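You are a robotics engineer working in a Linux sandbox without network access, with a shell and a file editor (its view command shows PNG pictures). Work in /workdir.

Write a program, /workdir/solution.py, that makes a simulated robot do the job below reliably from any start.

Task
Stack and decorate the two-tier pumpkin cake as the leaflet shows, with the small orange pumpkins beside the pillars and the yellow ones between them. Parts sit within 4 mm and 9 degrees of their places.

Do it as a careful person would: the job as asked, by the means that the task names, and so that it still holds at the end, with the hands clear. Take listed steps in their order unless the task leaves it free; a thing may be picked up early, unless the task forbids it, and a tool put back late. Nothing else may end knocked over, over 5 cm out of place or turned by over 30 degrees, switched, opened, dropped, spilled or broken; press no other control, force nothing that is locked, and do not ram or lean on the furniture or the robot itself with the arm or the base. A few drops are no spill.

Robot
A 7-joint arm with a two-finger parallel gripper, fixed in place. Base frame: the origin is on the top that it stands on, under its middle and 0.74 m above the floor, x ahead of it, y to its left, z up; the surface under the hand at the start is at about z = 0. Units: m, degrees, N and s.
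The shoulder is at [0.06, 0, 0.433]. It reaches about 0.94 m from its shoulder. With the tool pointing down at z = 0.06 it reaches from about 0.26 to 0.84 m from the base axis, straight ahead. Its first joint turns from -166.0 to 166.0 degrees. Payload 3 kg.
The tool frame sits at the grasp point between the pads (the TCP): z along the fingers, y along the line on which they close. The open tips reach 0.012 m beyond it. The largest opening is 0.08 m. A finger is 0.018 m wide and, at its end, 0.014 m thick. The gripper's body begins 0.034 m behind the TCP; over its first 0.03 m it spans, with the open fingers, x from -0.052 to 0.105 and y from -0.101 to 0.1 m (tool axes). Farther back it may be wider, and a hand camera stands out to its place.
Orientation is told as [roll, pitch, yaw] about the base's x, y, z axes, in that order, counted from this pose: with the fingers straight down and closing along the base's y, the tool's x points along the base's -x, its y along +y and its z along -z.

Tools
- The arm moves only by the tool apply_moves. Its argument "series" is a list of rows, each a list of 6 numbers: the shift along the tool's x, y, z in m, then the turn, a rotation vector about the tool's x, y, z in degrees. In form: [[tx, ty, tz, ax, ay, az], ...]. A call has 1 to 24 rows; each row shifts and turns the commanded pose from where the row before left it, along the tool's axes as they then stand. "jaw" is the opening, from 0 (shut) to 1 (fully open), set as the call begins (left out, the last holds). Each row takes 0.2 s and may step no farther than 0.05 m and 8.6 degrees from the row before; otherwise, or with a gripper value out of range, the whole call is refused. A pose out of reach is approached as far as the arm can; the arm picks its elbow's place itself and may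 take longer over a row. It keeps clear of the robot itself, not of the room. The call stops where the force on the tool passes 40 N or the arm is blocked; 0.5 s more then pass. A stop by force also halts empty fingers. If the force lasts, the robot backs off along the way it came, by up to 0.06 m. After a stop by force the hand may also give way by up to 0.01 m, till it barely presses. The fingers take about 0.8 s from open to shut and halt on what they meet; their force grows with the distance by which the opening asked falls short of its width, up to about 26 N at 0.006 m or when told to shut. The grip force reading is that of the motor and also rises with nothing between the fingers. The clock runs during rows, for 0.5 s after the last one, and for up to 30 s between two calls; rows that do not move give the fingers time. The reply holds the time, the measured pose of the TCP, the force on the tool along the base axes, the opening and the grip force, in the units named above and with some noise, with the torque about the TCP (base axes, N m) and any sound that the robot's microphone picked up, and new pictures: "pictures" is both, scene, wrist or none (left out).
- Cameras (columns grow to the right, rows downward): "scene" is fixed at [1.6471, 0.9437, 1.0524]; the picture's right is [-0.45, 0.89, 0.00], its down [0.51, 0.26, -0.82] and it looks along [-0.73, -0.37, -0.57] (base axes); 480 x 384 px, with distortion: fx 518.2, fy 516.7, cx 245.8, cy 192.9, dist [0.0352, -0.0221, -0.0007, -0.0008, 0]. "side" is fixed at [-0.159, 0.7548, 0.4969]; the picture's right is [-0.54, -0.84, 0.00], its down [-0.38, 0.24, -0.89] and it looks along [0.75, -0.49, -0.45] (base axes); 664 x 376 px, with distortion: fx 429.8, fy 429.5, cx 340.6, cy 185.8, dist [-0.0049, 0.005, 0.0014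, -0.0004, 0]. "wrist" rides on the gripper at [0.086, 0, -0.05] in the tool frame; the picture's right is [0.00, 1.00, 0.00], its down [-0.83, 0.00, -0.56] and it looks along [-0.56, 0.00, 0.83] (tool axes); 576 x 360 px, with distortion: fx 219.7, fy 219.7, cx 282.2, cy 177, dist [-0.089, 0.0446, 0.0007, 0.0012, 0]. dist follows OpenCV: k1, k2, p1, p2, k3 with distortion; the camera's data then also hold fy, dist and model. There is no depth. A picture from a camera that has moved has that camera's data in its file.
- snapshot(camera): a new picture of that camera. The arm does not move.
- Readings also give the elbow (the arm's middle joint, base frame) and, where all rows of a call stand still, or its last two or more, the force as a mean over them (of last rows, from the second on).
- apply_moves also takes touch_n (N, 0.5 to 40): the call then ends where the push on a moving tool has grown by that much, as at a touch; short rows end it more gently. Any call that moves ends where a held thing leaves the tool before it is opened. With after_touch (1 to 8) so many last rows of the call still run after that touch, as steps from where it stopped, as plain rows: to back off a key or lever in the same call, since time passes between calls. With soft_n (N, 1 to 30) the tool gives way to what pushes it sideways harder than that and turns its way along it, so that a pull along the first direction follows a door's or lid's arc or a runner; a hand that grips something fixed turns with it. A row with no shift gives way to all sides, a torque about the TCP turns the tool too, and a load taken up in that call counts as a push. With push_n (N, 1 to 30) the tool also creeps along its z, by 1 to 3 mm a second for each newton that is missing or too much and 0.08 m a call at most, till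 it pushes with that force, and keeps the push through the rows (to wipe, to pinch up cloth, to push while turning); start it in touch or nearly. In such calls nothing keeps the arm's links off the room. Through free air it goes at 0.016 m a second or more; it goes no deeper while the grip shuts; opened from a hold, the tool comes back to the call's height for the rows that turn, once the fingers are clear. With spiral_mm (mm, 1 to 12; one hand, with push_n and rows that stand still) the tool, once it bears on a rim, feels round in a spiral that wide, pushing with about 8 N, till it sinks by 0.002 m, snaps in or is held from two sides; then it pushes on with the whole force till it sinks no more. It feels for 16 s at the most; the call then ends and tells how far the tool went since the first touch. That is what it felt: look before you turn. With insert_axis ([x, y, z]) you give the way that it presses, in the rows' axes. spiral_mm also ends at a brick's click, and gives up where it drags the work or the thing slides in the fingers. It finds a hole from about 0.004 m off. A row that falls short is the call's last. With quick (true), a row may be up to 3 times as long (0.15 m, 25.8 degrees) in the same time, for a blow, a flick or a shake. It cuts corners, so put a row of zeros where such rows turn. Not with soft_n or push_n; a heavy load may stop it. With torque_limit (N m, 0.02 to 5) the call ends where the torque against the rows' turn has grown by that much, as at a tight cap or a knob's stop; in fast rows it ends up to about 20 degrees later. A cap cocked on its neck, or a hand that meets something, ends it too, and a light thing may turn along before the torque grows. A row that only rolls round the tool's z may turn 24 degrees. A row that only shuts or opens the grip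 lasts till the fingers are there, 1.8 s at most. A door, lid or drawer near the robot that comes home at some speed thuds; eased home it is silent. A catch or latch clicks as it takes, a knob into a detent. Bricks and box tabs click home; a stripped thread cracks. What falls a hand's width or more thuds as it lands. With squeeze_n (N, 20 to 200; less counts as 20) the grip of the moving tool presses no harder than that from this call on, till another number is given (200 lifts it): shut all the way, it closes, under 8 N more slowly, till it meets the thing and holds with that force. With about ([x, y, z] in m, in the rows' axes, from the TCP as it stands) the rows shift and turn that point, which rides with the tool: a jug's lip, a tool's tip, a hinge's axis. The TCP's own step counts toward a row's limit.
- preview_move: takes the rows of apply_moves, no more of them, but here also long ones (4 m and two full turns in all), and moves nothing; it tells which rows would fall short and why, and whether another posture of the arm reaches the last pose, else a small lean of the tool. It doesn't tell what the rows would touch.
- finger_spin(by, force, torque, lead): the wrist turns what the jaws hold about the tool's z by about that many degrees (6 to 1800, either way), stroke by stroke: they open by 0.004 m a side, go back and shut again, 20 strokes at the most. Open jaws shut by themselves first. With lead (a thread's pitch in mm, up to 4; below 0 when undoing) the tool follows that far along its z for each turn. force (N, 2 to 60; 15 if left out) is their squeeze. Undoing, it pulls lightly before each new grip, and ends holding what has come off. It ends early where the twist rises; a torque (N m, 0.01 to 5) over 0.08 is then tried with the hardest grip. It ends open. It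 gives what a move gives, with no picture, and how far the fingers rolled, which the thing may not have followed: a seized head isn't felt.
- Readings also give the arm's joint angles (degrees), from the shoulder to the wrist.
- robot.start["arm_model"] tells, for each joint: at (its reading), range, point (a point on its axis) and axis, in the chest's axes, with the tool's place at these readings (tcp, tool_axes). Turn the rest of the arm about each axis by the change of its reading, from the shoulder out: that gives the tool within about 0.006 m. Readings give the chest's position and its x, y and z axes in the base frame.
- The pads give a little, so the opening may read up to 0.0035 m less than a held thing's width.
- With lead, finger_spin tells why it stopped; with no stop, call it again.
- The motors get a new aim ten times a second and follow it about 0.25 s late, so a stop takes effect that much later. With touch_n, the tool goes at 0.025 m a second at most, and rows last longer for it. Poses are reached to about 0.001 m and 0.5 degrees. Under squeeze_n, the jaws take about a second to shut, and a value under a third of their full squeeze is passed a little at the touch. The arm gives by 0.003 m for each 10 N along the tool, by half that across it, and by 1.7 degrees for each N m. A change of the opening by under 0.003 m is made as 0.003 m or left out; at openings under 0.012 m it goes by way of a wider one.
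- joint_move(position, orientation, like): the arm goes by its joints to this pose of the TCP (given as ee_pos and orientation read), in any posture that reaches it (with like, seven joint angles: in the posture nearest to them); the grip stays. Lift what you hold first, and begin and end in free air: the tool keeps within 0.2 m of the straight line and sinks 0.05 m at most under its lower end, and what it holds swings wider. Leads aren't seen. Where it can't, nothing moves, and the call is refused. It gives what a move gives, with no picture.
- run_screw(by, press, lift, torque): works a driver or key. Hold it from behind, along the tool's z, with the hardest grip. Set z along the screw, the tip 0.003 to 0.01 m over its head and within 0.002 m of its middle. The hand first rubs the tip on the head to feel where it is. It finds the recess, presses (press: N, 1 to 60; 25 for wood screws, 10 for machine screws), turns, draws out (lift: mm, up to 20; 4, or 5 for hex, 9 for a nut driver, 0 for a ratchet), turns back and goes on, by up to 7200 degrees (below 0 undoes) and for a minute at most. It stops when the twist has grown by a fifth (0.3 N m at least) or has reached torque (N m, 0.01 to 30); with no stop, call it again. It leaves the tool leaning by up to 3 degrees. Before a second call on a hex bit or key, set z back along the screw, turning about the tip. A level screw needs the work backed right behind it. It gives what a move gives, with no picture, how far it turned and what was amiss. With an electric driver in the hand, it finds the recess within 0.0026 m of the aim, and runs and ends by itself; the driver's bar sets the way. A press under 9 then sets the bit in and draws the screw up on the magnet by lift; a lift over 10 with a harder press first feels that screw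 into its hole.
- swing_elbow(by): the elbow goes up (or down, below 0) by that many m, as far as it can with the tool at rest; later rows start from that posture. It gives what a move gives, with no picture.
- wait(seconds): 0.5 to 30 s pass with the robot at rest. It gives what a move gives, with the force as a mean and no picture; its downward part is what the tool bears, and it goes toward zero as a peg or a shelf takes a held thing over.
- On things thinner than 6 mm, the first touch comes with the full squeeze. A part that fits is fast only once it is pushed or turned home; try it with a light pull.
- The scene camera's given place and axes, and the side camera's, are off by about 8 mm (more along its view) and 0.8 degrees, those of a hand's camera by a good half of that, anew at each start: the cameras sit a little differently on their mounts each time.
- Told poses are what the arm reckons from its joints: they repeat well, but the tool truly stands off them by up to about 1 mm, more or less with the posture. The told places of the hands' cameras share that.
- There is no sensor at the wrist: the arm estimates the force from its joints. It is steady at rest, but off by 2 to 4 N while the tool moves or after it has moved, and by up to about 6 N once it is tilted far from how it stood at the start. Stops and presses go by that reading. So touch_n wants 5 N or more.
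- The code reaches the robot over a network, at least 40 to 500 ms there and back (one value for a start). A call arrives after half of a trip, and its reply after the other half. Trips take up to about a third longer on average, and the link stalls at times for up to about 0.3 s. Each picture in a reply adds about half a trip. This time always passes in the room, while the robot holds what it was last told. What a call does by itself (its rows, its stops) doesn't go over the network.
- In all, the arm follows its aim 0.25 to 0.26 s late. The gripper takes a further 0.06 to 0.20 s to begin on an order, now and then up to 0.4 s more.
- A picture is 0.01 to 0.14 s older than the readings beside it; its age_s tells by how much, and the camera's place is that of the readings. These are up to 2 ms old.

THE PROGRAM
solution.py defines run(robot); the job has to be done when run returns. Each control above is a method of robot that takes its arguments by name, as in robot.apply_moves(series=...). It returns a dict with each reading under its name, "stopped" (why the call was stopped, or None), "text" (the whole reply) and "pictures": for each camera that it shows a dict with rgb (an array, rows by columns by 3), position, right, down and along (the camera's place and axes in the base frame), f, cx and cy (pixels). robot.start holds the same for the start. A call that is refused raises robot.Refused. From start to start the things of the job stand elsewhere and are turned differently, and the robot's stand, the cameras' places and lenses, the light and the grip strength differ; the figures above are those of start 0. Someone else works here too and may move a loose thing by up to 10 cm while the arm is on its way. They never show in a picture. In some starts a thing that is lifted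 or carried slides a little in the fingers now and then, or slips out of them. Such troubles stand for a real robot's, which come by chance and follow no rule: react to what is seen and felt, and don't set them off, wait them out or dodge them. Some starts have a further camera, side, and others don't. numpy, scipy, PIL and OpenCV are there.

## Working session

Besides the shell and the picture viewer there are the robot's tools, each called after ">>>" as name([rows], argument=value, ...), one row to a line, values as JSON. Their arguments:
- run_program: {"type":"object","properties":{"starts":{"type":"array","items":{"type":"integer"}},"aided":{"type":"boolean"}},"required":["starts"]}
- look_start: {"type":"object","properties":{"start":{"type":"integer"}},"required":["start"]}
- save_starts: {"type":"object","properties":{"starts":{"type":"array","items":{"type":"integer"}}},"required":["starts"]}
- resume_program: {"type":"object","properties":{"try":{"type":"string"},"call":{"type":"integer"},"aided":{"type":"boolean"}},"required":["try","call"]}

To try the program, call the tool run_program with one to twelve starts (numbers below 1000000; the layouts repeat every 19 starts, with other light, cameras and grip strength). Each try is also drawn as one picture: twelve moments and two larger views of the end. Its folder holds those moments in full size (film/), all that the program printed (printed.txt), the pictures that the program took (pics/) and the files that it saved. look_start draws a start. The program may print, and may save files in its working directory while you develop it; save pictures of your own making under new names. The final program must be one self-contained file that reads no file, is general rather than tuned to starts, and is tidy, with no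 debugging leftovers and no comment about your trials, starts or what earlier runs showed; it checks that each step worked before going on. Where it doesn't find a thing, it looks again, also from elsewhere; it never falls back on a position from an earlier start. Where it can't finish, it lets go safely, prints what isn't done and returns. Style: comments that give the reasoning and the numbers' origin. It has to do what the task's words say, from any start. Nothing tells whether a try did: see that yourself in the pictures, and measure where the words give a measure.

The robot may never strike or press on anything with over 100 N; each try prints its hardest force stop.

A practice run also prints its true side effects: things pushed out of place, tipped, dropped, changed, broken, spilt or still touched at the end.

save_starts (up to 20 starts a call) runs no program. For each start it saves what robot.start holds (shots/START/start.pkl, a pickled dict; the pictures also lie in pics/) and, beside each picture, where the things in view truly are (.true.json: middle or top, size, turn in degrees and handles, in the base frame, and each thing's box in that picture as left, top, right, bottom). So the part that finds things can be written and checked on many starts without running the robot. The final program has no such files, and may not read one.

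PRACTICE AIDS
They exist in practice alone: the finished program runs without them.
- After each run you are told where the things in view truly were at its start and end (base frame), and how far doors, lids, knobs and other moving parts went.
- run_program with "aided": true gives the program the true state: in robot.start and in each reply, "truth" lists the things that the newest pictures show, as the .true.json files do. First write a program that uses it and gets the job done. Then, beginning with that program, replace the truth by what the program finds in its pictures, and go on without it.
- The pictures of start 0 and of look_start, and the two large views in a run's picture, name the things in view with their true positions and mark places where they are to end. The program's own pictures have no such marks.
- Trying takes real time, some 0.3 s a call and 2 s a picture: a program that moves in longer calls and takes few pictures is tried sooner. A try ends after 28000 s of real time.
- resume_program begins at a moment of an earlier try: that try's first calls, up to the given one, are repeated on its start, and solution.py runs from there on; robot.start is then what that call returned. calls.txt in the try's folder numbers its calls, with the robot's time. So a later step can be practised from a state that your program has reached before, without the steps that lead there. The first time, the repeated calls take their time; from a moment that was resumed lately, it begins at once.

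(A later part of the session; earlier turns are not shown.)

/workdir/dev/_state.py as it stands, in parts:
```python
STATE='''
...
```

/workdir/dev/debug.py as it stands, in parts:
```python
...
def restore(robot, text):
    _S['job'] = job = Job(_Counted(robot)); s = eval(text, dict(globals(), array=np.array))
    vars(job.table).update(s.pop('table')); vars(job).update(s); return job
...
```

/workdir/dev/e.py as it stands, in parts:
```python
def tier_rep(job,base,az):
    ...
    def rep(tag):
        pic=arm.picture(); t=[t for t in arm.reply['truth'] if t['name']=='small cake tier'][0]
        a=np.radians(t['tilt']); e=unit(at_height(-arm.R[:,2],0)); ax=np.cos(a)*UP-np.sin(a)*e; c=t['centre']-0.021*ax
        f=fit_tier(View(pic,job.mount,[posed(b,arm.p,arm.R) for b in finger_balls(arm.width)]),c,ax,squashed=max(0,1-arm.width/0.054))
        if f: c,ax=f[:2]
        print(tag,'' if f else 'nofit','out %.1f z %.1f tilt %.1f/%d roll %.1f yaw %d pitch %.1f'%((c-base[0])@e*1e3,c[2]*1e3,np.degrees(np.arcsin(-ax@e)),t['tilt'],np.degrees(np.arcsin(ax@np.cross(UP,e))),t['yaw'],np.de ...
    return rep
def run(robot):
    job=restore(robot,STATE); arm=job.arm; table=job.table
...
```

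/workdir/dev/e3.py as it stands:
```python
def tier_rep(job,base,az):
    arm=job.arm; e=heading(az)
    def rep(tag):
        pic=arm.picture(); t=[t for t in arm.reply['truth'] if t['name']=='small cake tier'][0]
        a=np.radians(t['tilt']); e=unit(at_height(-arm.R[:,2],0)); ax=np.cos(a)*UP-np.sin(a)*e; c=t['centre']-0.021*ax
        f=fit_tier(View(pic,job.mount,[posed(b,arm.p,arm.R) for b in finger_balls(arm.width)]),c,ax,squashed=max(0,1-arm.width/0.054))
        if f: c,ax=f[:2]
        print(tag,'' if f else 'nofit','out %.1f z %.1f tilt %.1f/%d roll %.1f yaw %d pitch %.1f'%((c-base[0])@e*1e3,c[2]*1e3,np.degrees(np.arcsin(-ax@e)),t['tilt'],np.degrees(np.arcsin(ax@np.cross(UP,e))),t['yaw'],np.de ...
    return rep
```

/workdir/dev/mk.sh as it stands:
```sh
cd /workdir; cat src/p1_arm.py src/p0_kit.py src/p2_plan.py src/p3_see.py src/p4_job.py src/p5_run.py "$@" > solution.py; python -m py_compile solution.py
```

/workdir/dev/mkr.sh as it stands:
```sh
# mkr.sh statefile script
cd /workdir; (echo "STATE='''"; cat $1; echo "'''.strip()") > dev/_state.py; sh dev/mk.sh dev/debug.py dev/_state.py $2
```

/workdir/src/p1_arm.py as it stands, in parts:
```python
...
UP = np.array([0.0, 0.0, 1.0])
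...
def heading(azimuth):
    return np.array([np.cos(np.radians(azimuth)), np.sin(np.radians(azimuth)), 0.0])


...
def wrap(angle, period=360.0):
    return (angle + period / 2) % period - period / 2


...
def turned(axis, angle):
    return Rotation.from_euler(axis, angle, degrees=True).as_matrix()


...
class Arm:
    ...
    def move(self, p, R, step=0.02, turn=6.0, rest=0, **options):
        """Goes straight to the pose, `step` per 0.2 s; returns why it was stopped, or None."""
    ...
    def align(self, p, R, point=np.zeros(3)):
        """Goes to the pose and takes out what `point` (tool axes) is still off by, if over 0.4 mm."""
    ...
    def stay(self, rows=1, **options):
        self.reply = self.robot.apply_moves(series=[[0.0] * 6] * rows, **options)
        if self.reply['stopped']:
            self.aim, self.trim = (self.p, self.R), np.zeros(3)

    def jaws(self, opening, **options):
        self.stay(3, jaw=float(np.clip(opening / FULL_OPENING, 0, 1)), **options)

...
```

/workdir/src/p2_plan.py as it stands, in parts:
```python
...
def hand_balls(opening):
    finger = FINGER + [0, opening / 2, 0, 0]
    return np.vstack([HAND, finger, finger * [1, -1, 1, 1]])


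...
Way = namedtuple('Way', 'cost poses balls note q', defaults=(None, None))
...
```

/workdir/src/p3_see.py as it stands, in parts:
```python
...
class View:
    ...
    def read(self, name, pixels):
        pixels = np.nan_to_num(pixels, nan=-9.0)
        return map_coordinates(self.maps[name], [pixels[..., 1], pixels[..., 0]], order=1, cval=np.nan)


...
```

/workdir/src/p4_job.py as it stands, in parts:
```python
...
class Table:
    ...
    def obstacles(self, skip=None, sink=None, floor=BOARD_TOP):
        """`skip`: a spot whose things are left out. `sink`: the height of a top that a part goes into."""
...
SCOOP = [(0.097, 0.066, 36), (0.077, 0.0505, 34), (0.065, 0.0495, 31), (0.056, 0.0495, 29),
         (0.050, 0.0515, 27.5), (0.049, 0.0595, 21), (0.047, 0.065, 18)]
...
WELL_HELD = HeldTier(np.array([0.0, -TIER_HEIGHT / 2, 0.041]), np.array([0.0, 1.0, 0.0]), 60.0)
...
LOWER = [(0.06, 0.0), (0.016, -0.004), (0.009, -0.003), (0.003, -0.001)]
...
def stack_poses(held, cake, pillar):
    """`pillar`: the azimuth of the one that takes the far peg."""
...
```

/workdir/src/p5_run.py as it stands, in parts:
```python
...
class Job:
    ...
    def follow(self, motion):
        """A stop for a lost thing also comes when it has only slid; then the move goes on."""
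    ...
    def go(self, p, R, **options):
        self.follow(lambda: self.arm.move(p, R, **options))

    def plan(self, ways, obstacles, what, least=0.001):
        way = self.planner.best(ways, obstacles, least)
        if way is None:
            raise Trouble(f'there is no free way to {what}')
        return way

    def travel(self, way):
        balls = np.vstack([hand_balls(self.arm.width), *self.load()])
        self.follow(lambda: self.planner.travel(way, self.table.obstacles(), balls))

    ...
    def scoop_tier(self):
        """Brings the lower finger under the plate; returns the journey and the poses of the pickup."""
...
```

>>> resume_program(try="092_start11", call=248, aided=true)

```text
start 11: the program ran to its end; ended at 566 s after 46 calls; force stops 0; side effects: cake upper is still touched; picture: runs/119_start11/film.png
truly, at the start (base frame, m): cake pillar middle [0.687, 0.38, 0.07], turned -169.0 degrees; cake pillar middle [0.751, 0.393, 0.07], turned -169.0 degrees; cake pillar middle [0.814, 0.406, 0.07], turned -169.0 degrees; small sugar pumpkin middle [0.223, 0.401, 0.036], turned -174.0 degrees; small sugar pumpkin middle [0.158, 0.394, 0.036], turned -174.0 degrees; small sugar pumpkin middle [0.165, 0.329, 0.036], turned -174.0 degrees; small sugar pumpkin middle [0.23, 0.336, 0.036], turned -174.0 degrees; small sugar pumpkin middle [0.093, 0.387, 0.036], turned -174.0 degrees; small sugar pumpkin middle [0.1, 0.322, 0.036], turned -174.0 degrees; small cake tier middle [0.781, 0.246, 0.073], turned -169.0 degrees; large sugar pumpkin middle [0.215, 0.239, 0.041], turned -174.0 degrees; cinnamon stick middle [0.13, 0.23, 0.032], turned -174.0 degrees; large cake tier middle [0.465, 0.255, 0.039], turned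 -180.0 degrees; cake leaflet middle [0.449, -0.026, 0.133], turned 178.0 degrees
truly, at the end (base frame, m): cake pillar middle [0.465, 0.21, 0.07], turned -46.0 degrees; cake pillar middle [0.505, 0.278, 0.07], turned -113.0 degrees; cake pillar middle [0.426, 0.278, 0.07], turned -121.0 degrees; small sugar pumpkin middle [0.465, 0.174, 0.08], turned 6.0 degrees; small sugar pumpkin middle [0.536, 0.214, 0.08], turned 81.0 degrees; small sugar pumpkin middle [0.394, 0.295, 0.08], turned 172.0 degrees; small sugar pumpkin middle [0.465, 0.336, 0.08], turned -164.0 degrees; small sugar pumpkin middle [0.536, 0.295, 0.08], turned 147.0 degrees; small sugar pumpkin middle [0.394, 0.214, 0.08], turned 66.0 degrees; small cake tier middle [0.785, 0.251, 0.211], turned -171.0 degrees; large sugar pumpkin middle [0.215, 0.239, 0.041], turned -174.0 degrees; cinnamon stick middle [0.13, 0.23, 0.032], turned -174.0 degrees; tier board middle [0.774, 0.281, 0.026], turned -169.0 degrees; large cake tier middle [0.465, 0.255, 0.039], turned -180.0 degrees; cake leaflet middle [0.449, -0.026, 0.133], turned 178.0 degrees
g  out 10.0 z 52.0 tilt -0.1/0 roll -0.2 yaw -169 pitch 33.9 rel [ 0.1 -1.3 50.1] 79.8/0.0 sq 0.00
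g  out 10.0 z 52.3 tilt -0.2/0 roll -0.3 yaw -169 pitch 30.9 rel [-0.5 -9.1 40.9] 79.8/0.0 sq 0.00
g  out 10.0 z 52.2 tilt -0.2/0 roll -0.3 yaw -169 pitch 28.9 rel [ -0.9 -14.7  34.5] 79.8/0.1 sq 0.00
g  out 9.1 z 52.5 tilt -0.1/0 roll -0.4 yaw -169 pitch 27.8 rel [ -0.6 -19.6  31.1] 79.8/0.0 sq 0.00
g  out 7.1 z 55.7 tilt 5.4/5 roll -0.1 yaw -169 pitch 20.9 rel [ -0.6 -28.2  35. ] 80.0/0.7 sq 0.00
g  out 5.8 z 57.7 tilt 9.8/10 roll 0.3 yaw -169 pitch 18.1 rel [ -0.9 -33.7  36.7] 80.0/0.6 sq 0.00
closed  out 2.6 z 61.1 tilt 21.1/21 roll 0.4 yaw -171 pitch 18.0 rel [ -0.7 -29.2  38.2] 49.6/2.6 sq 0.11
g  out 1.7 z 67.9 tilt 19.8/20 roll 0.2 yaw -171 pitch 15.2 rel [ -0.7 -30.   38.2] 49.8/3.2 sq 0.12
g  out 1.0 z 92.4 tilt 19.6/19 roll 0.1 yaw -171 pitch 14.5 rel [ -0.6 -30.1  38.4] 49.8/3.1 sq 0.12
g  out 1.6 z 191.4 tilt 22.5/23 roll 0.0 yaw -171 pitch 14.5 rel [ -0.6 -31.9  38.3] 49.8/3.9 sq 0.13
wait  out 1.7 z 191.4 tilt 22.5/23 roll 0.1 yaw -171 pitch 14.5 rel [ -0.4 -32.   38.2] 49.8/3.7 sq 0.13
wait  out 1.7 z 191.3 tilt 22.6/23 roll 0.1 yaw -171 pitch 14.5 rel [ -0.5 -32.   38.2] 49.8/4.1 sq 0.13
wait  out 1.7 z 191.4 tilt 22.5/23 roll 0.0 yaw -171 pitch 14.5 rel [ -0.4 -32.   38.2] 49.8/4.2 sq 0.13
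```

```bash
cd /workdir; cut -c1-160 runs/119_start11/log.txt
```

```text
  473 c3 measure_tier [ 0.3 -0.2  0. ] 101.4 ([0.781, 0.246, 0.073], -169.0, 0)
  504 c14 measure_tier [-7.6 -5.7  0. ] 101.4 ([0.773, 0.241, 0.073], -169.0, 0)
  537 c32    STOP apply_moves stopped in row 2: the held thing left the tool; the commanded pose is  [6.5, 2.8, -1.3]
```

```bash
cd /workdir; awk '$1>=29' runs/119_start11/all.txt | cut -c1-150
```

```text
29 apply 1  533.6 [0.7571, 0.2259, 0.0946] [69.1, 0.0, -48.8] [7.1, 1.7, 0.0] 0.08 0.7 
30 apply 4  535.6 [0.757, 0.2253, 0.1011] [71.9, 0.3, -48.4] [5.8, 2.1, 1.1] 0.08 0.4 
31 apply 1  536.8 [0.7569, 0.2255, 0.1012] [71.9, 0.3, -48.4] [5.7, 2.2, 1.2] 0.08 0.6 
32 apply 3 jaw 0.0505 538.9 [0.7568, 0.2255, 0.1009] [71.8, 0.3, -48.4] [6.5, 2.8, -1.3] 0.0498 3.6 stopped in row 2: the held thing left th
33 apply 1  540.1 [0.757, 0.2257, 0.1007] [72.0, 0.3, -48.4] [6.8, 3.3, 0.4] 0.0496 2.6 
34 apply 3  542.0 [0.7568, 0.2247, 0.1068] [74.8, 0.0, -48.5] [6.1, 2.2, -1.0] 0.0498 2.8 
35 apply 1  543.2 [0.757, 0.2246, 0.1068] [74.8, 0.0, -48.5] [6.1, 2.3, -1.1] 0.0498 3.2 
36 apply 6  545.7 [0.7567, 0.2248, 0.1307] [75.4, 0.0, -48.6] [6.2, 1.3, -1.7] 0.0498 3.5 
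37 apply 1  546.8 [0.7568, 0.2248, 0.1312] [75.5, 0.0, -48.5] [6.0, 2.3, -1.7] 0.0498 3.1 
38 apply 24  552.9 [0.7565, 0.225, 0.2275] [75.4, 0.0, -48.5] [6.5, 2.5, -0.9] 0.0498 3.4 
39 apply 1  554.1 [0.7566, 0.2249, 0.2319] [75.4, 0.0, -48.6] [6.8, 1.9, -1.0] 0.0498 4.5 
40 apply 1  555.3 [0.7567, 0.2249, 0.2319] [75.5, 0.0, -48.6] [6.8, 1.9, -1.0] 0.0498 3.9 
41 apply 5  557.6 [0.7567, 0.2249, 0.2319] [75.5, 0.0, -48.6] [6.9, 2.0, -1.0] 0.0498 3.4 
42 apply 1  558.7 [0.7567, 0.2249, 0.2319] [75.5, 0.0, -48.6] [6.9, 2.0, -1.1] 0.0498 3.7 
43 apply 5  561.1 [0.7567, 0.225, 0.2319] [75.5, 0.0, -48.6] [6.9, 1.9, -1.1] 0.0498 4.1 
44 apply 1  562.2 [0.7567, 0.225, 0.2319] [75.5, 0.0, -48.6] [6.9, 1.9, -1.0] 0.0498 4.1 
45 apply 5  564.6 [0.7567, 0.2249, 0.2319] [75.5, 0.0, -48.6] [6.9, 1.8, -1.0] 0.0498 3.9 
46 apply 1  565.7 [0.7567, 0.2249, 0.2319] [75.5, 0.0, -48.6] [6.9, 2.0, -1.0] 0.0498 4.2 
```

```bash
cd /workdir; cat dev/e3.py > dev/e.py; cat >> dev/e.py <<'EOF'
def run(robot):
    job=restore(robot,STATE); arm=job.arm; table=job.table
    base=[table.board.middle]; rep=tier_rep(job,base,0)
    job.check_hold=lambda: None
    best=job.planner.best; cache={}
    def cbest(ways,ob,least=0.001):
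        if least!=0.0005: return best(ways,ob,least)
        if not cache: cache[0]=best(ways,ob,least)
        return cache[0]
    job.planner.best=cbest
    def st(): return '%.1f/%.1f%s'%(arm.width*1e3,arm.squeeze,'S' if arm.reply['stopped'] else '')
    for asked in ASKED:
        journey,poses=job.scoop_tier(); base[0]=table.board.middle
        o=[asked,'over %.1f'%((table.tier-table.board.middle)@heading(journey.azimuth)*1e3)]
        t=arm.reply['clock']; arm.jaws(asked/1e3); o+=['%.1f'%(arm.reply['clock']-t),st()]
        for i in range(3): arm.stay(); o.append(st())
        job.held=WELL_HELD._replace(offset=journey.offset)
        for pose in poses[len(SCOOP)+1:-1]: arm.move(*pose,step=0.004,turn=1.5); o.append(st())
        for i in range(3): arm.stay(5); o.append(st())
        print(*o); rep('   ')
        job.go(*poses[len(SCOOP)+1],step=0.005); job.go(*poses[len(SCOOP)],step=0.003,turn=1.5)
        job.held=None; arm.jaws(0.08)
        for pose in poses[len(SCOOP)-1::-1]: job.go(*pose,step=0.005 if pose is not poses[0] else 0.02,turn=2)
ASKED=(48.5,48.5,48.5,47,47,50.5,50.5)
EOF
sh dev/mkr.sh runs/092_start11/state248_take_tier.txt dev/e.py
```

```text
(no output)
```

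>>> resume_program(try="092_start11", call=248, aided=true)

```text
start 11: the program crashed; ended at 580 s after 52 calls; force stops 0; side effects: none; picture: runs/120_start11/film.png
truly, at the start (base frame, m): cake pillar middle [0.687, 0.38, 0.07], turned -169.0 degrees; cake pillar middle [0.751, 0.393, 0.07], turned -169.0 degrees; cake pillar middle [0.814, 0.406, 0.07], turned -169.0 degrees; small sugar pumpkin middle [0.223, 0.401, 0.036], turned -174.0 degrees; small sugar pumpkin middle [0.158, 0.394, 0.036], turned -174.0 degrees; small sugar pumpkin middle [0.165, 0.329, 0.036], turned -174.0 degrees; small sugar pumpkin middle [0.23, 0.336, 0.036], turned -174.0 degrees; small sugar pumpkin middle [0.093, 0.387, 0.036], turned -174.0 degrees; small sugar pumpkin middle [0.1, 0.322, 0.036], turned -174.0 degrees; small cake tier middle [0.781, 0.246, 0.073], turned -169.0 degrees; large sugar pumpkin middle [0.215, 0.239, 0.041], turned -174.0 degrees; cinnamon stick middle [0.13, 0.23, 0.032], turned -174.0 degrees; large cake tier middle [0.465, 0.255, 0.039], turned -180.0 degrees; cake leaflet middle [0.449, -0.026, 0.133], turned 178.0 degrees
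truly, at the end (base frame, m): cake pillar middle [0.465, 0.21, 0.07], turned -46.0 degrees; cake pillar middle [0.505, 0.278, 0.07], turned -113.0 degrees; cake pillar middle [0.426, 0.278, 0.07], turned -121.0 degrees; small sugar pumpkin middle [0.465, 0.174, 0.08], turned 6.0 degrees; small sugar pumpkin middle [0.536, 0.214, 0.08], turned 81.0 degrees; small sugar pumpkin middle [0.394, 0.295, 0.08], turned 172.0 degrees; small sugar pumpkin middle [0.465, 0.336, 0.08], turned -164.0 degrees; small sugar pumpkin middle [0.536, 0.295, 0.08], turned 147.0 degrees; small sugar pumpkin middle [0.394, 0.214, 0.08], turned 66.0 degrees; small cake tier middle [0.837, 0.299, 0.056], turned -175.0 degrees; large sugar pumpkin middle [0.215, 0.239, 0.041], turned -174.0 degrees; cinnamon stick middle [0.13, 0.23, 0.032], turned -174.0 degrees; tier board middle [0.774, 0.281, 0.026], turned -169.0 degrees; large cake tier middle [0.465, 0.255, 0.039], turned -180.0 degrees
48.5 over 8.5 1.7 48.4/1.3S 48.6/1.0 48.6/1.5 48.6/1.5 48.2/0.1 48.2/0.1 48.2/0.0 48.2/0.0 48.2/0.0
     out -69.5 z 35.9 tilt 20.6/23 roll -9.4 yaw -175 pitch 14.1 rel [ -2.7 -68.2 120.2] 48.2/0.0 sq 0.06
TROUBLE measure_tier the small tier is not on its pedestal
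Traceback (most recent call last):
  File "solution.py", line 1870, in run
    journey,poses=job.scoop_tier(); base[0]=table.board.middle
                  ~~~~~~~~~~~~~~^^
  File "solution.py", line 1412, in scoop_tier
    self.measure_tier()
    ~~~~~~~~~~~~~~~~~^^
  File "solution.py", line 1592, in w
    try: r = f(self, *a, **k)
             ~^^^^^^^^^^^^^^^
  File "solution.py", line 1375, in measure_tier
    raise Trouble('the small tier is not on its pedestal')
<run_path>.Trouble: the small tier is not on its pedestal
```

```bash
cd /workdir; cut -c1-120 runs/120_start11/log.txt | grep measure
```

```text
  474 c3 measure_tier [ 0.4 -0.1  0. ] 101.4 ([0.781, 0.246, 0.073], -169.0, 0)
  504 c14 measure_tier [-6.7 -5.3  0. ] 101.4 ([0.773, 0.241, 0.073], -169.0, 0)
  579 c52 TROUBLE in measure_tier the small tier is not on its pedestal pic 6
```

```bash
cd /workdir; cat >> dev/e3.py <<'EOF'
def trials(robot,close,cases,lift=True):
    job=restore(robot,STATE); arm=job.arm; table=job.table
    base=[table.board.middle]; rep=tier_rep(job,base,0)
    job.check_hold=lambda: None
    best=job.planner.best; cache={}
    def cbest(ways,ob,least=0.001):
        if least!=0.0005: return best(ways,ob,least)
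        if not cache: cache[0]=best(ways,ob,least)
        return cache[0]
    job.planner.best=cbest
    def st(): return '%.1f/%.1f%s'%(arm.width*1e3,arm.squeeze,'S' if arm.reply['stopped'] else '')
    job.st=st
    for case in cases:
        try: journey,poses=job.scoop_tier()
        except Trouble: return
        base[0]=table.board.middle
        o=[case,'over %.1f'%((table.tier-table.board.middle)@heading(journey.azimuth)*1e3)]
        close(job,case,o); print(*o); depth=rep('   ')
        if lift and depth<0.046:
            o=[]; job.held=WELL_HELD._replace(offset=journey.offset)
            for pose in poses[len(SCOOP)+1:-1]: arm.move(*pose,step=0.004,turn=1.5); o.append(st())
            for i in range(2): arm.stay(5); o.append(st())
            rep('    '+' '.join(o))
            job.go(*poses[len(SCOOP)+1],step=0.005); job.go(*poses[len(SCOOP)],step=0.003,turn=1.5)
        job.held=None; arm.jaws(0.08)
        for pose in poses[len(SCOOP)-1::-1]: job.go(*pose,step=0.005 if pose is not poses[0] else 0.02,turn=2)
EOF
python - <<'EOF'
s=open('/workdir/dev/e3.py').read()
s=s.replace("if f else '',flush=True)\n","if f else '',flush=True)\n        return (arm.R.T@(c-arm.p))[2]\n").replace("'out %.1f z %.1f tilt %.1f/%d roll %.1f yaw %d pitch %.1f'%((c-base[0])@e*1e3,c[2]*1e3,np.degrees(np.arcsin(-ax@e)),t['tilt'],np.degrees(np.arcsin(ax@np.cross(UP,e))),t['yaw'],np.degrees(np.arcsin(-arm.R[2,2])))","'out %.1f tilt %.1f roll %.1f yaw %d p %.1f'%((c-base[0])@e*1e3,np.degrees(np.arcsin(-ax@e)),np.degrees(np.arcsin(ax@np.cross(UP,e))),t['yaw'],np.degrees(np.arcsin(-arm.R[2,2])))")
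open('/workdir/dev/e3.py','w').write(s)
EOF
cat dev/e3.py > dev/e.py; cat >> dev/e.py <<'EOF'
def close(job,asked,o):
    arm=job.arm; t=arm.reply['clock']
    arm.move(arm.aim[0]-arm.trim+0.0012*arm.R[:,2],arm.aim[1],jaw=asked/80); o+=['%.1f'%(arm.reply['clock']-t),job.st()]
    for i in range(3): arm.reply=job.robot.wait(seconds=0.5); o.append(job.st())
def run(robot): trials(robot,close,(48.5,48.5,47,47,45.5,45.5,50.5))
EOF
sh dev/mkr.sh runs/092_start11/state248_take_tier.txt dev/e.py
```

```text
(no output)
```

>>> resume_program(try="092_start11", call=248, aided=true)

```text
start 11: the program ran to its end; ended at 659 s after 89 calls; force stops 0; side effects: none; picture: runs/121_start11/film.png
truly, at the start (base frame, m): cake pillar middle [0.687, 0.38, 0.07], turned -169.0 degrees; cake pillar middle [0.751, 0.393, 0.07], turned -169.0 degrees; cake pillar middle [0.814, 0.406, 0.07], turned -169.0 degrees; small sugar pumpkin middle [0.223, 0.401, 0.036], turned -174.0 degrees; small sugar pumpkin middle [0.158, 0.394, 0.036], turned -174.0 degrees; small sugar pumpkin middle [0.165, 0.329, 0.036], turned -174.0 degrees; small sugar pumpkin middle [0.23, 0.336, 0.036], turned -174.0 degrees; small sugar pumpkin middle [0.093, 0.387, 0.036], turned -174.0 degrees; small sugar pumpkin middle [0.1, 0.322, 0.036], turned -174.0 degrees; small cake tier middle [0.781, 0.246, 0.073], turned -169.0 degrees; large sugar pumpkin middle [0.215, 0.239, 0.041], turned -174.0 degrees; cinnamon stick middle [0.13, 0.23, 0.032], turned -174.0 degrees; large cake tier middle [0.465, 0.255, 0.039], turned -180.0 degrees; cake leaflet middle [0.449, -0.026, 0.133], turned 178.0 degrees
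truly, at the end (base frame, m): cake pillar middle [0.465, 0.21, 0.07], turned -46.0 degrees; cake pillar middle [0.505, 0.278, 0.07], turned -113.0 degrees; cake pillar middle [0.426, 0.278, 0.07], turned -121.0 degrees; small sugar pumpkin middle [0.465, 0.174, 0.08], turned 6.0 degrees; small sugar pumpkin middle [0.536, 0.214, 0.08], turned 81.0 degrees; small sugar pumpkin middle [0.394, 0.295, 0.08], turned 172.0 degrees; small sugar pumpkin middle [0.465, 0.336, 0.08], turned -164.0 degrees; small sugar pumpkin middle [0.536, 0.295, 0.08], turned 147.0 degrees; small sugar pumpkin middle [0.394, 0.214, 0.08], turned 66.0 degrees; small cake tier middle [0.868, 0.282, 0.045], turned -160.0 degrees; large sugar pumpkin middle [0.215, 0.239, 0.041], turned -174.0 degrees; cinnamon stick middle [0.13, 0.23, 0.032], turned -174.0 degrees; tier board middle [0.774, 0.281, 0.026], turned -169.0 degrees; large cake tier middle [0.465, 0.255, 0.039], turned -180.0 degrees
48.5 over 8.3 1.8 48.2/0.7S 48.4/1.6 48.4/1.5 48.6/1.6
     out -5.9 tilt 22.4 roll 0.3 yaw -171 p 17.9 rel [  0.9 -30.2  46.1] 48.6/1.6 sq 0.13
48.5 over 7.3 1.9 48.4/2.2S 48.4/1.8 48.4/1.9 48.4/1.7
     out 1.8 tilt 20.9 roll 0.2 yaw -170 p 17.9 rel [  0.3 -29.   38.9] 48.4/1.8 sq 0.13
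    48.8/4.2 48.0/0.1S 48.0/0.0 48.0/0.0  out -80.7 tilt 22.7 roll 6.8 yaw -160 p 13.8 rel [-27.4 -77.1 133.5] 48.0/0.2 sq 0.07
TROUBLE measure_tier the small tier is not on its pedestal
```

```bash
cd /workdir; grep -n -B2 -A3 "stopped" runs/121_start11/all.txt | cut -c1-150; grep -h -i "left the" runs/121_start11/calls.txt | head -3; sed -n '268,275p' runs/121_start11/calls.txt | cut -c1-200; grep -c "left the" runs/092_start*/log.txt; grep -h "left the" runs/0[6-9]*/log.txt | wc -l
```

```text
23-23 apply 7  525.9 [0.7583, 0.2244, 0.0948] [68.8, -0.2, -48.6] [6.1, 2.3, -0.1] 0.08 0.6 
24-24 apply 4  527.7 [0.7576, 0.2242, 0.1009] [71.8, -0.1, -48.6] [6.3, 2.7, 1.0] 0.08 0.2 
25:25 apply 1 jaw 0.0485 529.5 [0.759, 0.2252, 0.1013] [72.0, 0.2, -48.6] [5.7, 2.1, 2.1] 0.0482 0.7 stopped in row 1: the held thing left th
26-26 wait 0  530.9 [0.7591, 0.2252, 0.1011] [72.1, 0.2, -48.6] [5.3, 1.9, 1.8] 0.0484 1.6 
27-27 wait 0  532.4 [0.7591, 0.2252, 0.1011] [72.1, 0.2, -48.6] [5.4, 2.0, 1.6] 0.0484 1.5 
28-28 wait 0  533.8 [0.7591, 0.2253, 0.1011] [72.1, 0.2, -48.6] [5.4, 2.0, 1.5] 0.0486 1.6 
--
61-61 apply 7  604.6 [0.7581, 0.2234, 0.0942] [69.2, -0.1, -48.6] [7.0, 1.9, 0.4] 0.08 0.1 
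62-62 apply 4  606.4 [0.7575, 0.2239, 0.1001] [72.1, 0.1, -48.7] [5.7, 1.5, 0.5] 0.08 0.0 
63:63 apply 1 jaw 0.0485 608.3 [0.7587, 0.2242, 0.0998] [71.9, 0.0, -48.6] [5.1, 2.8, 0.8] 0.0484 2.2 stopped in row 1: the held thing left th
64-64 wait 0  609.7 [0.7587, 0.2242, 0.0995] [72.1, 0.0, -48.6] [5.3, 2.6, 1.0] 0.0484 1.8 
65-65 wait 0  611.1 [0.7587, 0.2242, 0.0995] [72.1, 0.0, -48.6] [5.4, 2.6, 1.0] 0.0484 1.9 
66-66 wait 0  612.6 [0.7587, 0.2242, 0.0995] [72.1, 0.0, -48.6] [5.4, 2.8, 0.8] 0.0484 1.7 
67-67 apply 1  613.8 [0.7588, 0.2242, 0.0995] [72.1, 0.0, -48.6] [5.4, 2.7, 0.8] 0.0484 1.8 
68-68 apply 3  615.8 [0.758, 0.2235, 0.1073] [74.9, 0.0, -48.7] [7.2, 2.4, -0.7] 0.0488 4.2 
69:69 apply 6  617.9 [0.759, 0.2231, 0.1321] [76.2, 0.1, -48.8] [7.4, 1.4, 2.3] 0.048 0.1 stopped in row 6: the held thing left th
70-70 apply 5  619.8 [0.759, 0.2232, 0.132] [76.2, 0.1, -48.7] [7.3, 1.3, 2.3] 0.048 0.0 
71-71 apply 5  621.8 [0.759, 0.2232, 0.132] [76.2, 0.1, -48.7] [7.4, 1.4, 2.5] 0.048 0.0 
72-72 apply 1  622.9 [0.759, 0.2231, 0.132] [76.2, 0.1, -48.7] [7.3, 1.4, 2.5] 0.048 0.2 
268 520.6 s apply_moves
269 522.0 s apply_moves
270 523.6 s apply_moves
271 525.9 s apply_moves
272 527.7 s apply_moves
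273 529.5 s apply_moves
274 530.9 s wait
275 532.4 s wait
runs/092_start0/log.txt:2
runs/092_start11/log.txt:1
runs/092_start12/log.txt:1
runs/092_start2/log.txt:1
runs/092_start5/log.txt:0
runs/092_start9/log.txt:2
10
```

```bash
cd /workdir; ls runs/097_start0 runs/121_start11 | head -30 | tr '\n' ' '; tail -n +262 runs/097_start0/calls.txt | head -8; cat runs/097_start0/all.txt 2>/dev/null | head; for r in 101_start11 102_start11 104_start11; do echo == $r; cut -c1-220 runs/$r/printed.txt | head -14; done
```

```text
runs/097_start0: all.txt calls.txt film film.png log.txt pics printed.txt solution.py  runs/121_start11: all.txt calls.txt film film.png log.txt pics printed.txt s000_measuretier.pkl s001_measuretier.pkl s002_scooptier.pkl s003_rep.pkl s004_measuretier.pkl s005_measuretier.pkl s006_scooptier.pkl s007_rep.pkl s008_rep.pkl s009_measuretier.pkl s010_measuretier.pkl s011_measuretier.pkl 262 425.3 s apply_moves
263 427.0 s apply_moves
264 428.5 s apply_moves
265 429.4 s apply_moves
266 430.3 s apply_moves
267 431.2 s apply_moves
268 432.9 s apply_moves
269 435.4 s apply_moves
== 101_start11
0.051 1.5:49.4/3.2S 49.6/3.0 None [-7.8 40.3] 20
0.05 1.7:50.2/2.4 50.0/2.8 stopped in row 1: the held thing left the tool; the commanded pose is now the measured one [-7.  42.6] 20
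0.049 1.4:42.0/12.8S 48.2/1.2 None [-7.6 51.1] 21
0.048 1.5:47.0/2.0S 46.8/2.2 None [-7.8 53.1] 21
0.047 1.7:44.4/0.1 47.6/0.1 None [ -7.5 119.9] 21
== 102_start11
0.051 1.6:50.2/3.7S 50.0/2.2 None [-6.7 41.5] 20
0.05 1.8:50.0/2.5 50.0/2.2 stopped in row 1: the held thing left the tool; the commanded pose is now the measured one [-8.2 44.8] 21
0.049 2.6:49.2/1.7S 49.0/1.1 None [-6.7 49.5] 20
0.048 1.7:48.0/0.1 48.0/0.1 None [ -8.7 108.7] 23
== 104_start11
before  al -4.6 z 57.9 tilt 9.6 | heel 47.3 64.5 p 17.8 rel 43.3 [ 4.1 -0.6 -0.8] 0.08 0.2 -166.0
ask 50.5: 50.8/3.5 48.5 48.8 48.5 48.0 47.5 47.8 47.5 47.9 | 50.4/2.2  stopped in row 1: th
ask 48.4: 48.2/3.2 44.9 44.6 44.9 44.9 44.7 45.0 44.7 44.8 | 48.2/3.6 stopped in row 1: th 
ask 45.4: 45.6/0.9 42.2 38.6 41.4 41.4 41.5 41.4 41.5 41.6 | 45.2/0.2 stopped in row 1: th 
ask 46.1: 45.2/0.0 41.6 41.5 41.5 41.5 41.5 41.6 41.6 41.6 | 45.2/0.0  
closed  al 73.1 z 32.7 tilt 21.2 | heel 41.3 80.3 p 18.2 rel 123.9 [ 3.6 -0.6 -1.3] 0.0452 0.1 -172.0
ask 50.5: 50.2/0.1 46.9 46.7 46.8 46.5 47.0 46.7 46.8 46.7 | 50.2/0.0  
ask 48.4: 50.2/0.0 46.5 46.5 46.6 46.6 46.7 47.1 46.9 46.8 | 50.2/0.0  
ask 45.4: 45.2/0.1 41.6 41.6 41.5 41.6 41.5 41.5 41.5 41.5 | 45.2/0.0  
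ask 46.1: 45.2/0.0 41.6 41.4 41.5 41.4 41.5 41.6 41.4 41.6 | 45.2/0.0  
closed  al 73.0 z 32.7 tilt 21.1 | heel 41.3 80.3 p 18.2 rel 123.8 [ 3.8 -0.6 -1.3] 0.0452 0.1 -172.0
ask 50.5: 50.2/0.1 46.7 46.7 46.8 47.0 46.4 46.5 46.8 46.7 | 50.2/0.1  
ask 48.4: 50.2/0.0 47.0 46.6 46.6 46.7 47.0 46.6 46.9 46.5 | 50.2/0.0  
ask 45.4: 45.2/0.1 41.5 41.6 41.6 41.6 41.5 41.5 41.5 41.4 | 45.2/0.1  
```

```bash
cd /workdir; tail -22 runs/097_start0/solution.py; echo; tail -12 runs/098_start0/solution.py; echo; tail -22 runs/104_start11/solution.py; tail -9 runs/101_start11/solution.py
```

```text
        pic=_pic(arm); t=[t for t in arm.reply['truth'] if t['name']=='small cake tier'][0]
        a=np.radians(t['tilt']); ax=np.cos(a)*UP-np.sin(a)*e; c=t['centre']-0.021*ax
        f=fit_tier(View(pic,np.array(mount)/1e3,[posed(b,arm.p,arm.R) for b in finger_balls(arm.width)]),c,ax,sq)
        if f: c,ax=f[:2]
        d=c-B; h=arm.p-arm.R@[0,arm.width/2,0.005]; pitch=np.degrees(np.arcsin(-arm.R[2,2]))
        print(tag,'' if f else 'nofit','al %.1f z %.1f tilt %.1f'%(-d@e*1e3,d[2]*1e3,np.degrees(np.arcsin(-ax@e))),'| heel %.1f %.1f p %.1f'%((h-B)@e*1e3,h[2]*1e3,pitch),'rel %.1f'%(np.linalg.norm(h-c-((h-c)@ax)*ax)*1e3),arm.force,arm.width,arm.squeeze,t['yaw'])
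    return arm,az,e,rep,(lambda *s: scoop_pose(B,az,*s))
def series(robot,arm,w,n=22,**k):
    arm.reply=robot.apply_moves(series=[[0.0003,0,0,0,0,0]],jaw=w/0.08,**k); t0=arm.reply['clock']; out=['%.1f/%.1f'%(arm.width*1e3,arm.squeeze)]; ims=[]
    for i in range(n):
        r=robot.snapshot(camera='wrist'); im=r['pictures']['wrist']['rgb']; ims.append(im[235:300:2,170:420]); 
        t=[t for t in r['truth'] if t['name']=='small cake tier'][0]
        out.append('%d,%d'%(t['centre'][1]*1e3+.5,t['tilt']))
    arm.stay(); out.append('%.1f/%.1f'%(arm.width*1e3,arm.squeeze)); print(w,*out,'dt %.2f'%((arm.reply['clock']-t0-0.8)/n)); cv2.imwrite('ser%d.png'%(w*1e4),np.vstack(ims)[...,::-1])
def run(robot):
    arm,az,e,rep,S=setup(robot,[-3.9,0.4,-8,-6,4.1,2],[0.7565,0.209,0]); sg=1
    for still,w in [(0,0.0475),(0,0.0465),(0,0.046),(0,0.0455),(0,0.045),(0,0.0465),(1,0.047),(1,0.0465),(1,0.046)]:
        sg=-sg; t0=arm.reply['clock']; out=[]
        for i in range(4):
            k=dict(jaw=w/0.08) if i==0 else {}
            arm.reply=robot.apply_moves(series=[[0.0003*sg*(-1)**i*(not still),0,0,0,0,0]],**k); out.append('%.1f:%.1f/%.1f%s'%(arm.reply['clock']-t0,arm.width*1e3,arm.squeeze,'S' if arm.reply['stopped'] else ''))
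        print(still,w,*out,end=' '); rep('',0.15); arm.jaws(0.06)

    arm,az,e,rep,S=setup(robot,[-3.9,0.4,-8,-6,4.1,2],[0.7565,0.209,0])
    def rel():
        r=robot.snapshot(camera='wrist'); t=[t for t in r['truth'] if t['name']=='small cake tier'][0]
        return np.round(arm.R.T@(t['centre']-arm.p)*1e3,1),t['tilt']
    for w in [0.0475,0.048,0.047,0.0465,0.046,0.0455,0.045,0.0485]:
        t0=arm.reply['clock']; out=[]
        for i in range(4):
            k=dict(jaw=w/0.08) if i==0 else {}
            arm.reply=robot.apply_moves(series=[[0,0.002*(-1)**i,0,0,0,0]],**k); out.append('%.1f:%.1f/%.1f%s'%(arm.reply['clock']-t0,arm.width*1e3,arm.squeeze,'S' if arm.reply['stopped'] else ''))
        print(w,*out,*rel())
        if arm.squeeze<0.5: break
        arm.jaws(0.06)

        out.append('%d,%d'%(t['centre'][1]*1e3+.5,t['tilt']))
    arm.stay(); out.append('%.1f/%.1f'%(arm.width*1e3,arm.squeeze)); print(w,*out,'dt %.2f'%((arm.reply['clock']-t0-0.8)/n)); cv2.imwrite('ser%d.png'%(w*1e4),np.vstack(ims)[...,::-1])
class Mon:
    """finger position from snapshots"""
    def __init__(s,robot,arm):
        s.r,s.arm=robot,arm; s.ref=s.im(); s.w0=arm.width; s.x0=s.pos(s.ref); s.k=None
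    def im(s): return s.r.snapshot(camera='wrist')['pictures']['wrist']['rgb'].astype(np.float32)
    def pos(s,im):
        r=cv2.matchTemplate(im[285:325,330:460],s.ref[285:325,385:435],cv2.TM_SQDIFF)[0]; i=min(max(r.argmin(),1),len(r)-2)
        return i+0.5*(r[i-1]-r[i+1])/(r[i-1]-2*r[i]+r[i+1])
    def cal(s,w):
        s.arm.jaws(w); s.arm.stay(); s.k=(s.arm.width-s.w0)/(s.pos(s.im())-s.x0)
    def close(s,w,n=8):
        a=s.arm; a.reply=s.r.apply_moves(series=[[0.0002,0,0,0,0,0]],jaw=w/0.08); st=a.reply['stopped']; o=['%.1f/%.1f'%(a.width*1e3,a.squeeze)]
        o+=['%.1f'%((s.w0+s.k*(s.pos(s.im())-s.x0))*1e3) for i in range(n)]
        a.reply=s.r.apply_moves(series=[[-0.0002,0,0,0,0,0]]); print('ask %.1f:'%(w*1e3),*o,'| %.1f/%.1f'%(a.width*1e3,a.squeeze),(st or '')[:20],(a.reply['stopped'] or '')[:20])
def run(robot):
    arm,az,e,rep,S=setup(robot,[2.5,1,-0.4,1.7,-0.7,5.6],[0.781,0.246,0])
    rep('before'); m=Mon(robot,arm); m.cal(0.060)
    for cyc in range(3):
        for w in (0.0505,0.0484,0.0454): m.close(w)
        m.close(0.0461); rep('closed',0.16); arm.jaws(0.060)
        arm.reply=r=robot.apply_moves(series=[[0.0015*sg,0,0,0,0,0]],jaw=w/0.08,pictures='wrist'); ims=[r['pictures']['wrist']['rgb']]
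        s='%.1f:%.1f/%.1f%s'%(r['clock']-t0,arm.width*1e3,arm.squeeze,'S' if r['stopped'] else ''); t1=r['clock']
        for i in range(12):
            r=robot.snapshot(camera='wrist'); ims.append(r['pictures']['wrist']['rgb'])
        t=[t for t in r['truth'] if t['name']=='small cake tier'][0]
        ims.append(_pic(arm)['rgb']); log.append((w,arm.width,ims,(arm.reply['clock']-t1-0.8)/12))
        print(w,s,'%.1f/%.1f'%(arm.width*1e3,arm.squeeze),arm.reply['stopped'],np.round(arm.R.T@(t['centre']-arm.p)*1e3,1)[1:],t['tilt'])
        if t['centre'][2]<0.07: break
    pickle.dump(log,open('ser.pkl','wb'))
```

```bash
cd /workdir; sed -n '280,285p' runs/092_start2/calls.txt | tr '\n' ';'; cat dev/e3.py > dev/e.py; cat >> dev/e.py <<'EOF'
class Mon:
    def __init__(s,robot,arm):
        s.r,s.arm=robot,arm; s.ref=s.im(); s.w0=arm.width; s.x0=s.pos(s.ref); s.k=None
    def im(s): return s.r.snapshot(camera='wrist')['pictures']['wrist']['rgb'].astype(np.float32)
    def pos(s,im):
        r=cv2.matchTemplate(im[300:345,330:480],s.ref[300:345,405:465],cv2.TM_SQDIFF)[0]; i=min(max(r.argmin(),1),len(r)-2)
        return i+0.5*(r[i-1]-r[i+1])/(r[i-1]-2*r[i]+r[i+1])
def run(robot):
    job=restore(robot,STATE); arm=job.arm; table=job.table
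    base=[table.cake.middle]; rep=tier_rep(job,base,0); job.check_hold=lambda: None
    def st(): return '%.1f/%.1f%s'%(arm.width*1e3,arm.squeeze,'S' if arm.reply['stopped'] else '')
    pillar=min(table.cake.yaw+np.array([0,120,240]),key=lambda a:abs(wrap(a-150)))
    P=stack_poses(WELL_HELD._replace(middle=np.array([0,-0.028,0.040]),axis=turned('x',3)@[0,1,0]),table.cake,pillar)
    arm.jaws(0.08); job.travel(job.plan([Way(0,[P[-1]],[hand_balls(0.08)])],table.obstacles(),'x'))
    job.go(*P[-2]); job.follow(lambda: arm.align(*P[-3]))
    for i in range(len(P)-4,len(LOWER)-2,-1): job.go(*P[i],step=0.003,turn=1.5); print(i,arm.force,end=' '); rep('')
    for asked in (45.5,45.5,48.5,48.5,45.5,44,44,47):
        t=arm.reply['clock']; arm.jaws(asked/1e3); o=[asked,'%.1f'%(arm.reply['clock']-t),st()]
        for i in range(4): t=arm.reply['clock']; arm.stay(); o+=['%.1f:'%(arm.reply['clock']-t)+st()]
        print(*o,end=' '); rep(''); arm.jaws(0.08)
    for i in range(len(LOWER),len(P)-1): job.go(*P[i],step=0.003,turn=1.5); print(i,end=' '); rep('')
EOF
sh dev/mkr.sh runs/092_start2/state285_add_part.txt dev/e.py
```

```text
280 445.7 s apply_moves;281 447.1 s apply_moves;282 448.4 s apply_moves;283 451.2 s apply_moves;284 452.1 s apply_moves;285 453.9 s apply_moves;
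```

>>> resume_program(try="092_start2", call=285, aided=true)

```text
start 2: the program ran to its end; ended at 566 s after 90 calls; force stops 0; side effects: none; picture: runs/122_start2/film.png
truly, at the start (base frame, m): cake pillar middle [0.682, 0.393, 0.07], turned 175.0 degrees; cake pillar middle [0.747, 0.386, 0.07], turned 175.0 degrees; cake pillar middle [0.812, 0.38, 0.07], turned 175.0 degrees; small sugar pumpkin middle [0.234, 0.394, 0.036], turned -177.0 degrees; small sugar pumpkin middle [0.169, 0.39, 0.036], turned -177.0 degrees; small sugar pumpkin middle [0.173, 0.325, 0.036], turned -177.0 degrees; small sugar pumpkin middle [0.238, 0.329, 0.036], turned -177.0 degrees; small sugar pumpkin middle [0.104, 0.386, 0.036], turned -177.0 degrees; small sugar pumpkin middle [0.108, 0.322, 0.036], turned -177.0 degrees; small cake tier middle [0.733, 0.237, 0.073], turned 175.0 degrees; large sugar pumpkin middle [0.218, 0.233, 0.041], turned -177.0 degrees; cinnamon stick middle [0.134, 0.228, 0.032], turned -177.0 degrees; cake leaflet middle [0.403, -0.033, 0.133], turned 173.0 degrees; large cake tier middle [0.465, 0.255, 0.039], turned -180.0 degrees
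truly, at the end (base frame, m): cake pillar middle [0.504, 0.277, 0.07], turned -150.0 degrees; cake pillar middle [0.427, 0.277, 0.07], turned -95.0 degrees; cake pillar middle [0.466, 0.21, 0.07], turned -97.0 degrees; small sugar pumpkin middle [0.535, 0.295, 0.08], turned 108.0 degrees; small sugar pumpkin middle [0.465, 0.335, 0.08], turned -167.0 degrees; small sugar pumpkin middle [0.465, 0.174, 0.08], turned -12.0 degrees; small sugar pumpkin middle [0.394, 0.214, 0.08], turned 154.0 degrees; small sugar pumpkin middle [0.394, 0.296, 0.08], turned -136.0 degrees; small sugar pumpkin middle [0.535, 0.215, 0.08], turned 34.0 degrees; small cake tier middle [0.465, 0.256, 0.148], turned -180.0 degrees; large sugar pumpkin middle [0.218, 0.233, 0.041], turned -177.0 degrees; cinnamon stick middle [0.134, 0.228, 0.032], turned -177.0 degrees; large cake tier middle [0.465, 0.255, 0.039], turned 180.0 degrees; tier board middle [0.736, 0.272, 0.026], turned 175.0 degrees; cake leaflet middle [0.403, -0.033, 0.133], turned 173.0 degrees; decoration board middle [0.176, 0.28, 0.017], turned -177.0 degrees
3.1 -1.6  0.5]   out -0.2 tilt -0.2 roll -0.0 yaw 180 p 26.9 rel [ -2.  -10.   46.6] 79.6/0.1 sq 0.00
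7 [ 3.4 -2.   4.8]   out -3.2 tilt -0.0 roll -0.2 yaw -180 p 33.0 rel [ -1.9 -11.4  33.7] 79.6/0.0 sq 0.00
6 [0.1 0.  1.7]   out -2.4 tilt 1.3 roll -0.1 yaw -180 p 30.6 rel [ -1.4 -17.1  34.4] 79.6/1.0 sq 0.00
5 [ 3.5  0.2 -0.9]   out -2.5 tilt 5.6 roll -0.3 yaw -180 p 27.8 rel [ -1.3 -22.3  36.8] 79.6/0.5 sq 0.00
4 [0.4 2.  0. ]   out -2.2 tilt 9.8 roll -0.3 yaw -179 p 23.6 rel [ -1.2 -28.7  39.2] 79.6/0.3 sq 0.00
3 [ 1.8  0.1 -0.2]   out -3.0 tilt 14.2 roll -0.0 yaw -179 p 19.5 rel [ -1.  -35.4  40.5] 79.6/0.4 sq 0.00
45.5 1.9 47.3/5.0 0.9:47.3/4.9 0.8:47.3/5.2 0.9:47.3/5.1 0.8:47.3/5.0   out -5.5 tilt 23.9 roll 0.3 yaw -177 p 19.7 rel [ -0.8 -29.7  41.2] 47.3/5.1 sq 0.16
45.5 2.1 46.2/5.7 0.9:46.2/6.1 0.8:46.2/5.9 0.8:46.2/6.1 0.9:46.2/6.1   out -6.1 tilt 24.1 roll 0.2 yaw -177 p 19.8 rel [ -0.9 -29.7  42. ] 46.2/5.3 sq 0.17
48.5 1.7 49.0/3.5 0.8:49.0/3.3 0.9:49.0/3.8 0.8:49.0/3.8 0.8:49.0/4.0   out -6.4 tilt 23.3 roll 0.2 yaw -177 p 19.7 rel [ -1.1 -29.   42.3] 49.0/3.5 sq 0.12
48.5 1.7 49.0/3.3 0.8:49.0/3.5 0.9:49.0/3.5 0.8:49.0/3.5 0.9:49.0/3.7   out -6.5 tilt 23.1 roll 0.2 yaw -177 p 19.9 rel [ -0.7 -28.8  42.5] 49.0/3.1 sq 0.12
45.5 2.2 46.2/4.5S 0.8:46.6/5.0 0.9:46.6/4.7 0.8:46.6/5.2 0.9:46.6/5.0   out -6.2 tilt 25.0 roll 0.1 yaw -177 p 19.8 rel [ -0.3 -30.1  42.4] 46.6/5.2 sq 0.17
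44 1.7 45.6/5.9 0.8:45.6/6.1 0.9:45.6/5.9 0.8:45.6/5.9 0.9:45.6/6.0   out -6.5 tilt 23.3 roll 0.2 yaw -177 p 20.1 rel [ -0.8 -29.   42.9] 45.6/5.9 sq 0.18
44 1.7 45.6/6.2 0.8:45.6/6.0 0.9:45.6/6.0 0.8:45.6/6.0 0.9:45.6/6.2   out -6.7 tilt 23.2 roll 0.1 yaw -177 p 20.0 rel [ -0.8 -28.9  42.9] 45.6/6.3 sq 0.18
47 1.6 47.9/2.9 0.9:47.9/4.2 0.8:47.9/3.9 0.9:47.9/4.4 0.8:47.9/3.9   out -6.9 tilt 23.6 roll 0.0 yaw -177 p 20.2 rel [ -0.8 -28.7  43.4] 47.9/4.0 sq 0.14
4   out -4.2 tilt 9.3 roll 0.1 yaw -179 p 23.5 rel [ -1.6 -27.8  41.7] 79.9/0.0 sq 0.00
5   out -3.3 tilt 5.0 roll -0.7 yaw -179 p 27.3 rel [ -1.3 -21.5  38.5] 79.9/0.1 sq 0.00
6   out -2.4 tilt 1.0 roll -0.3 yaw -180 p 30.3 rel [ -1.4 -16.2  35.4] 79.9/0.0 sq 0.00
7   out -3.1 tilt -0.2 roll -0.4 yaw -180 p 32.9 rel [ -0.5 -10.3  33.8] 79.9/0.2 sq 0.00
8   out -0.7 tilt -0.2 roll -0.2 yaw -180 p 26.9 rel [-0.5 -8.8 47.4] 79.9/0.1 sq 0.00
9   out -0.9 tilt -0.3 roll -0.3 yaw -180 p 21.9 rel [-1.1 -5.3 73.5] 79.9/0.1 sq 0.00
10   out -0.7 tilt -0.9 roll -0.5 yaw -180 p 21.9 rel [ -1.   -2.9 110.6] 79.9/0.1 sq 0.00
```

```bash
cd /workdir; python - <<'EOF'
s=open('/workdir/dev/e3.py').read()
s=s.replace("    for case in cases:\n","    for case in cases:\n        if isinstance(case,tuple): SCOOP[-1]=(0.047,case[1]/1e3,case[2])\n")
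s=s.replace("print(*o); depth=rep('   ')","print(*o,end=' '); depth=rep('')").replace("job.held=None; arm.jaws(0.08)","job.held=None; arm.jaws(0.08,squeeze_n=200)")
open('/workdir/dev/e3.py','w').write(s)
EOF
cat dev/e3.py > dev/e.py; cat >> dev/e.py <<'EOF'
def close(job,c,o):
    arm=job.arm; t=arm.reply['clock']
    arm.jaws(c[0]/1e3,squeeze_n=c[3]); o+=['%.1f'%(arm.reply['clock']-t),job.st()]
    for i in range(2): arm.stay(); o.append(job.st())
def run(robot): trials(robot,close,[(44,63.5,20,200),(44,63.5,20,20)]*3+[(44,62,22,200)]*3,lift=False)
EOF
sh dev/mkr.sh runs/092_start2/state239_take_tier.txt dev/e.py
```

```text
(no output)
```

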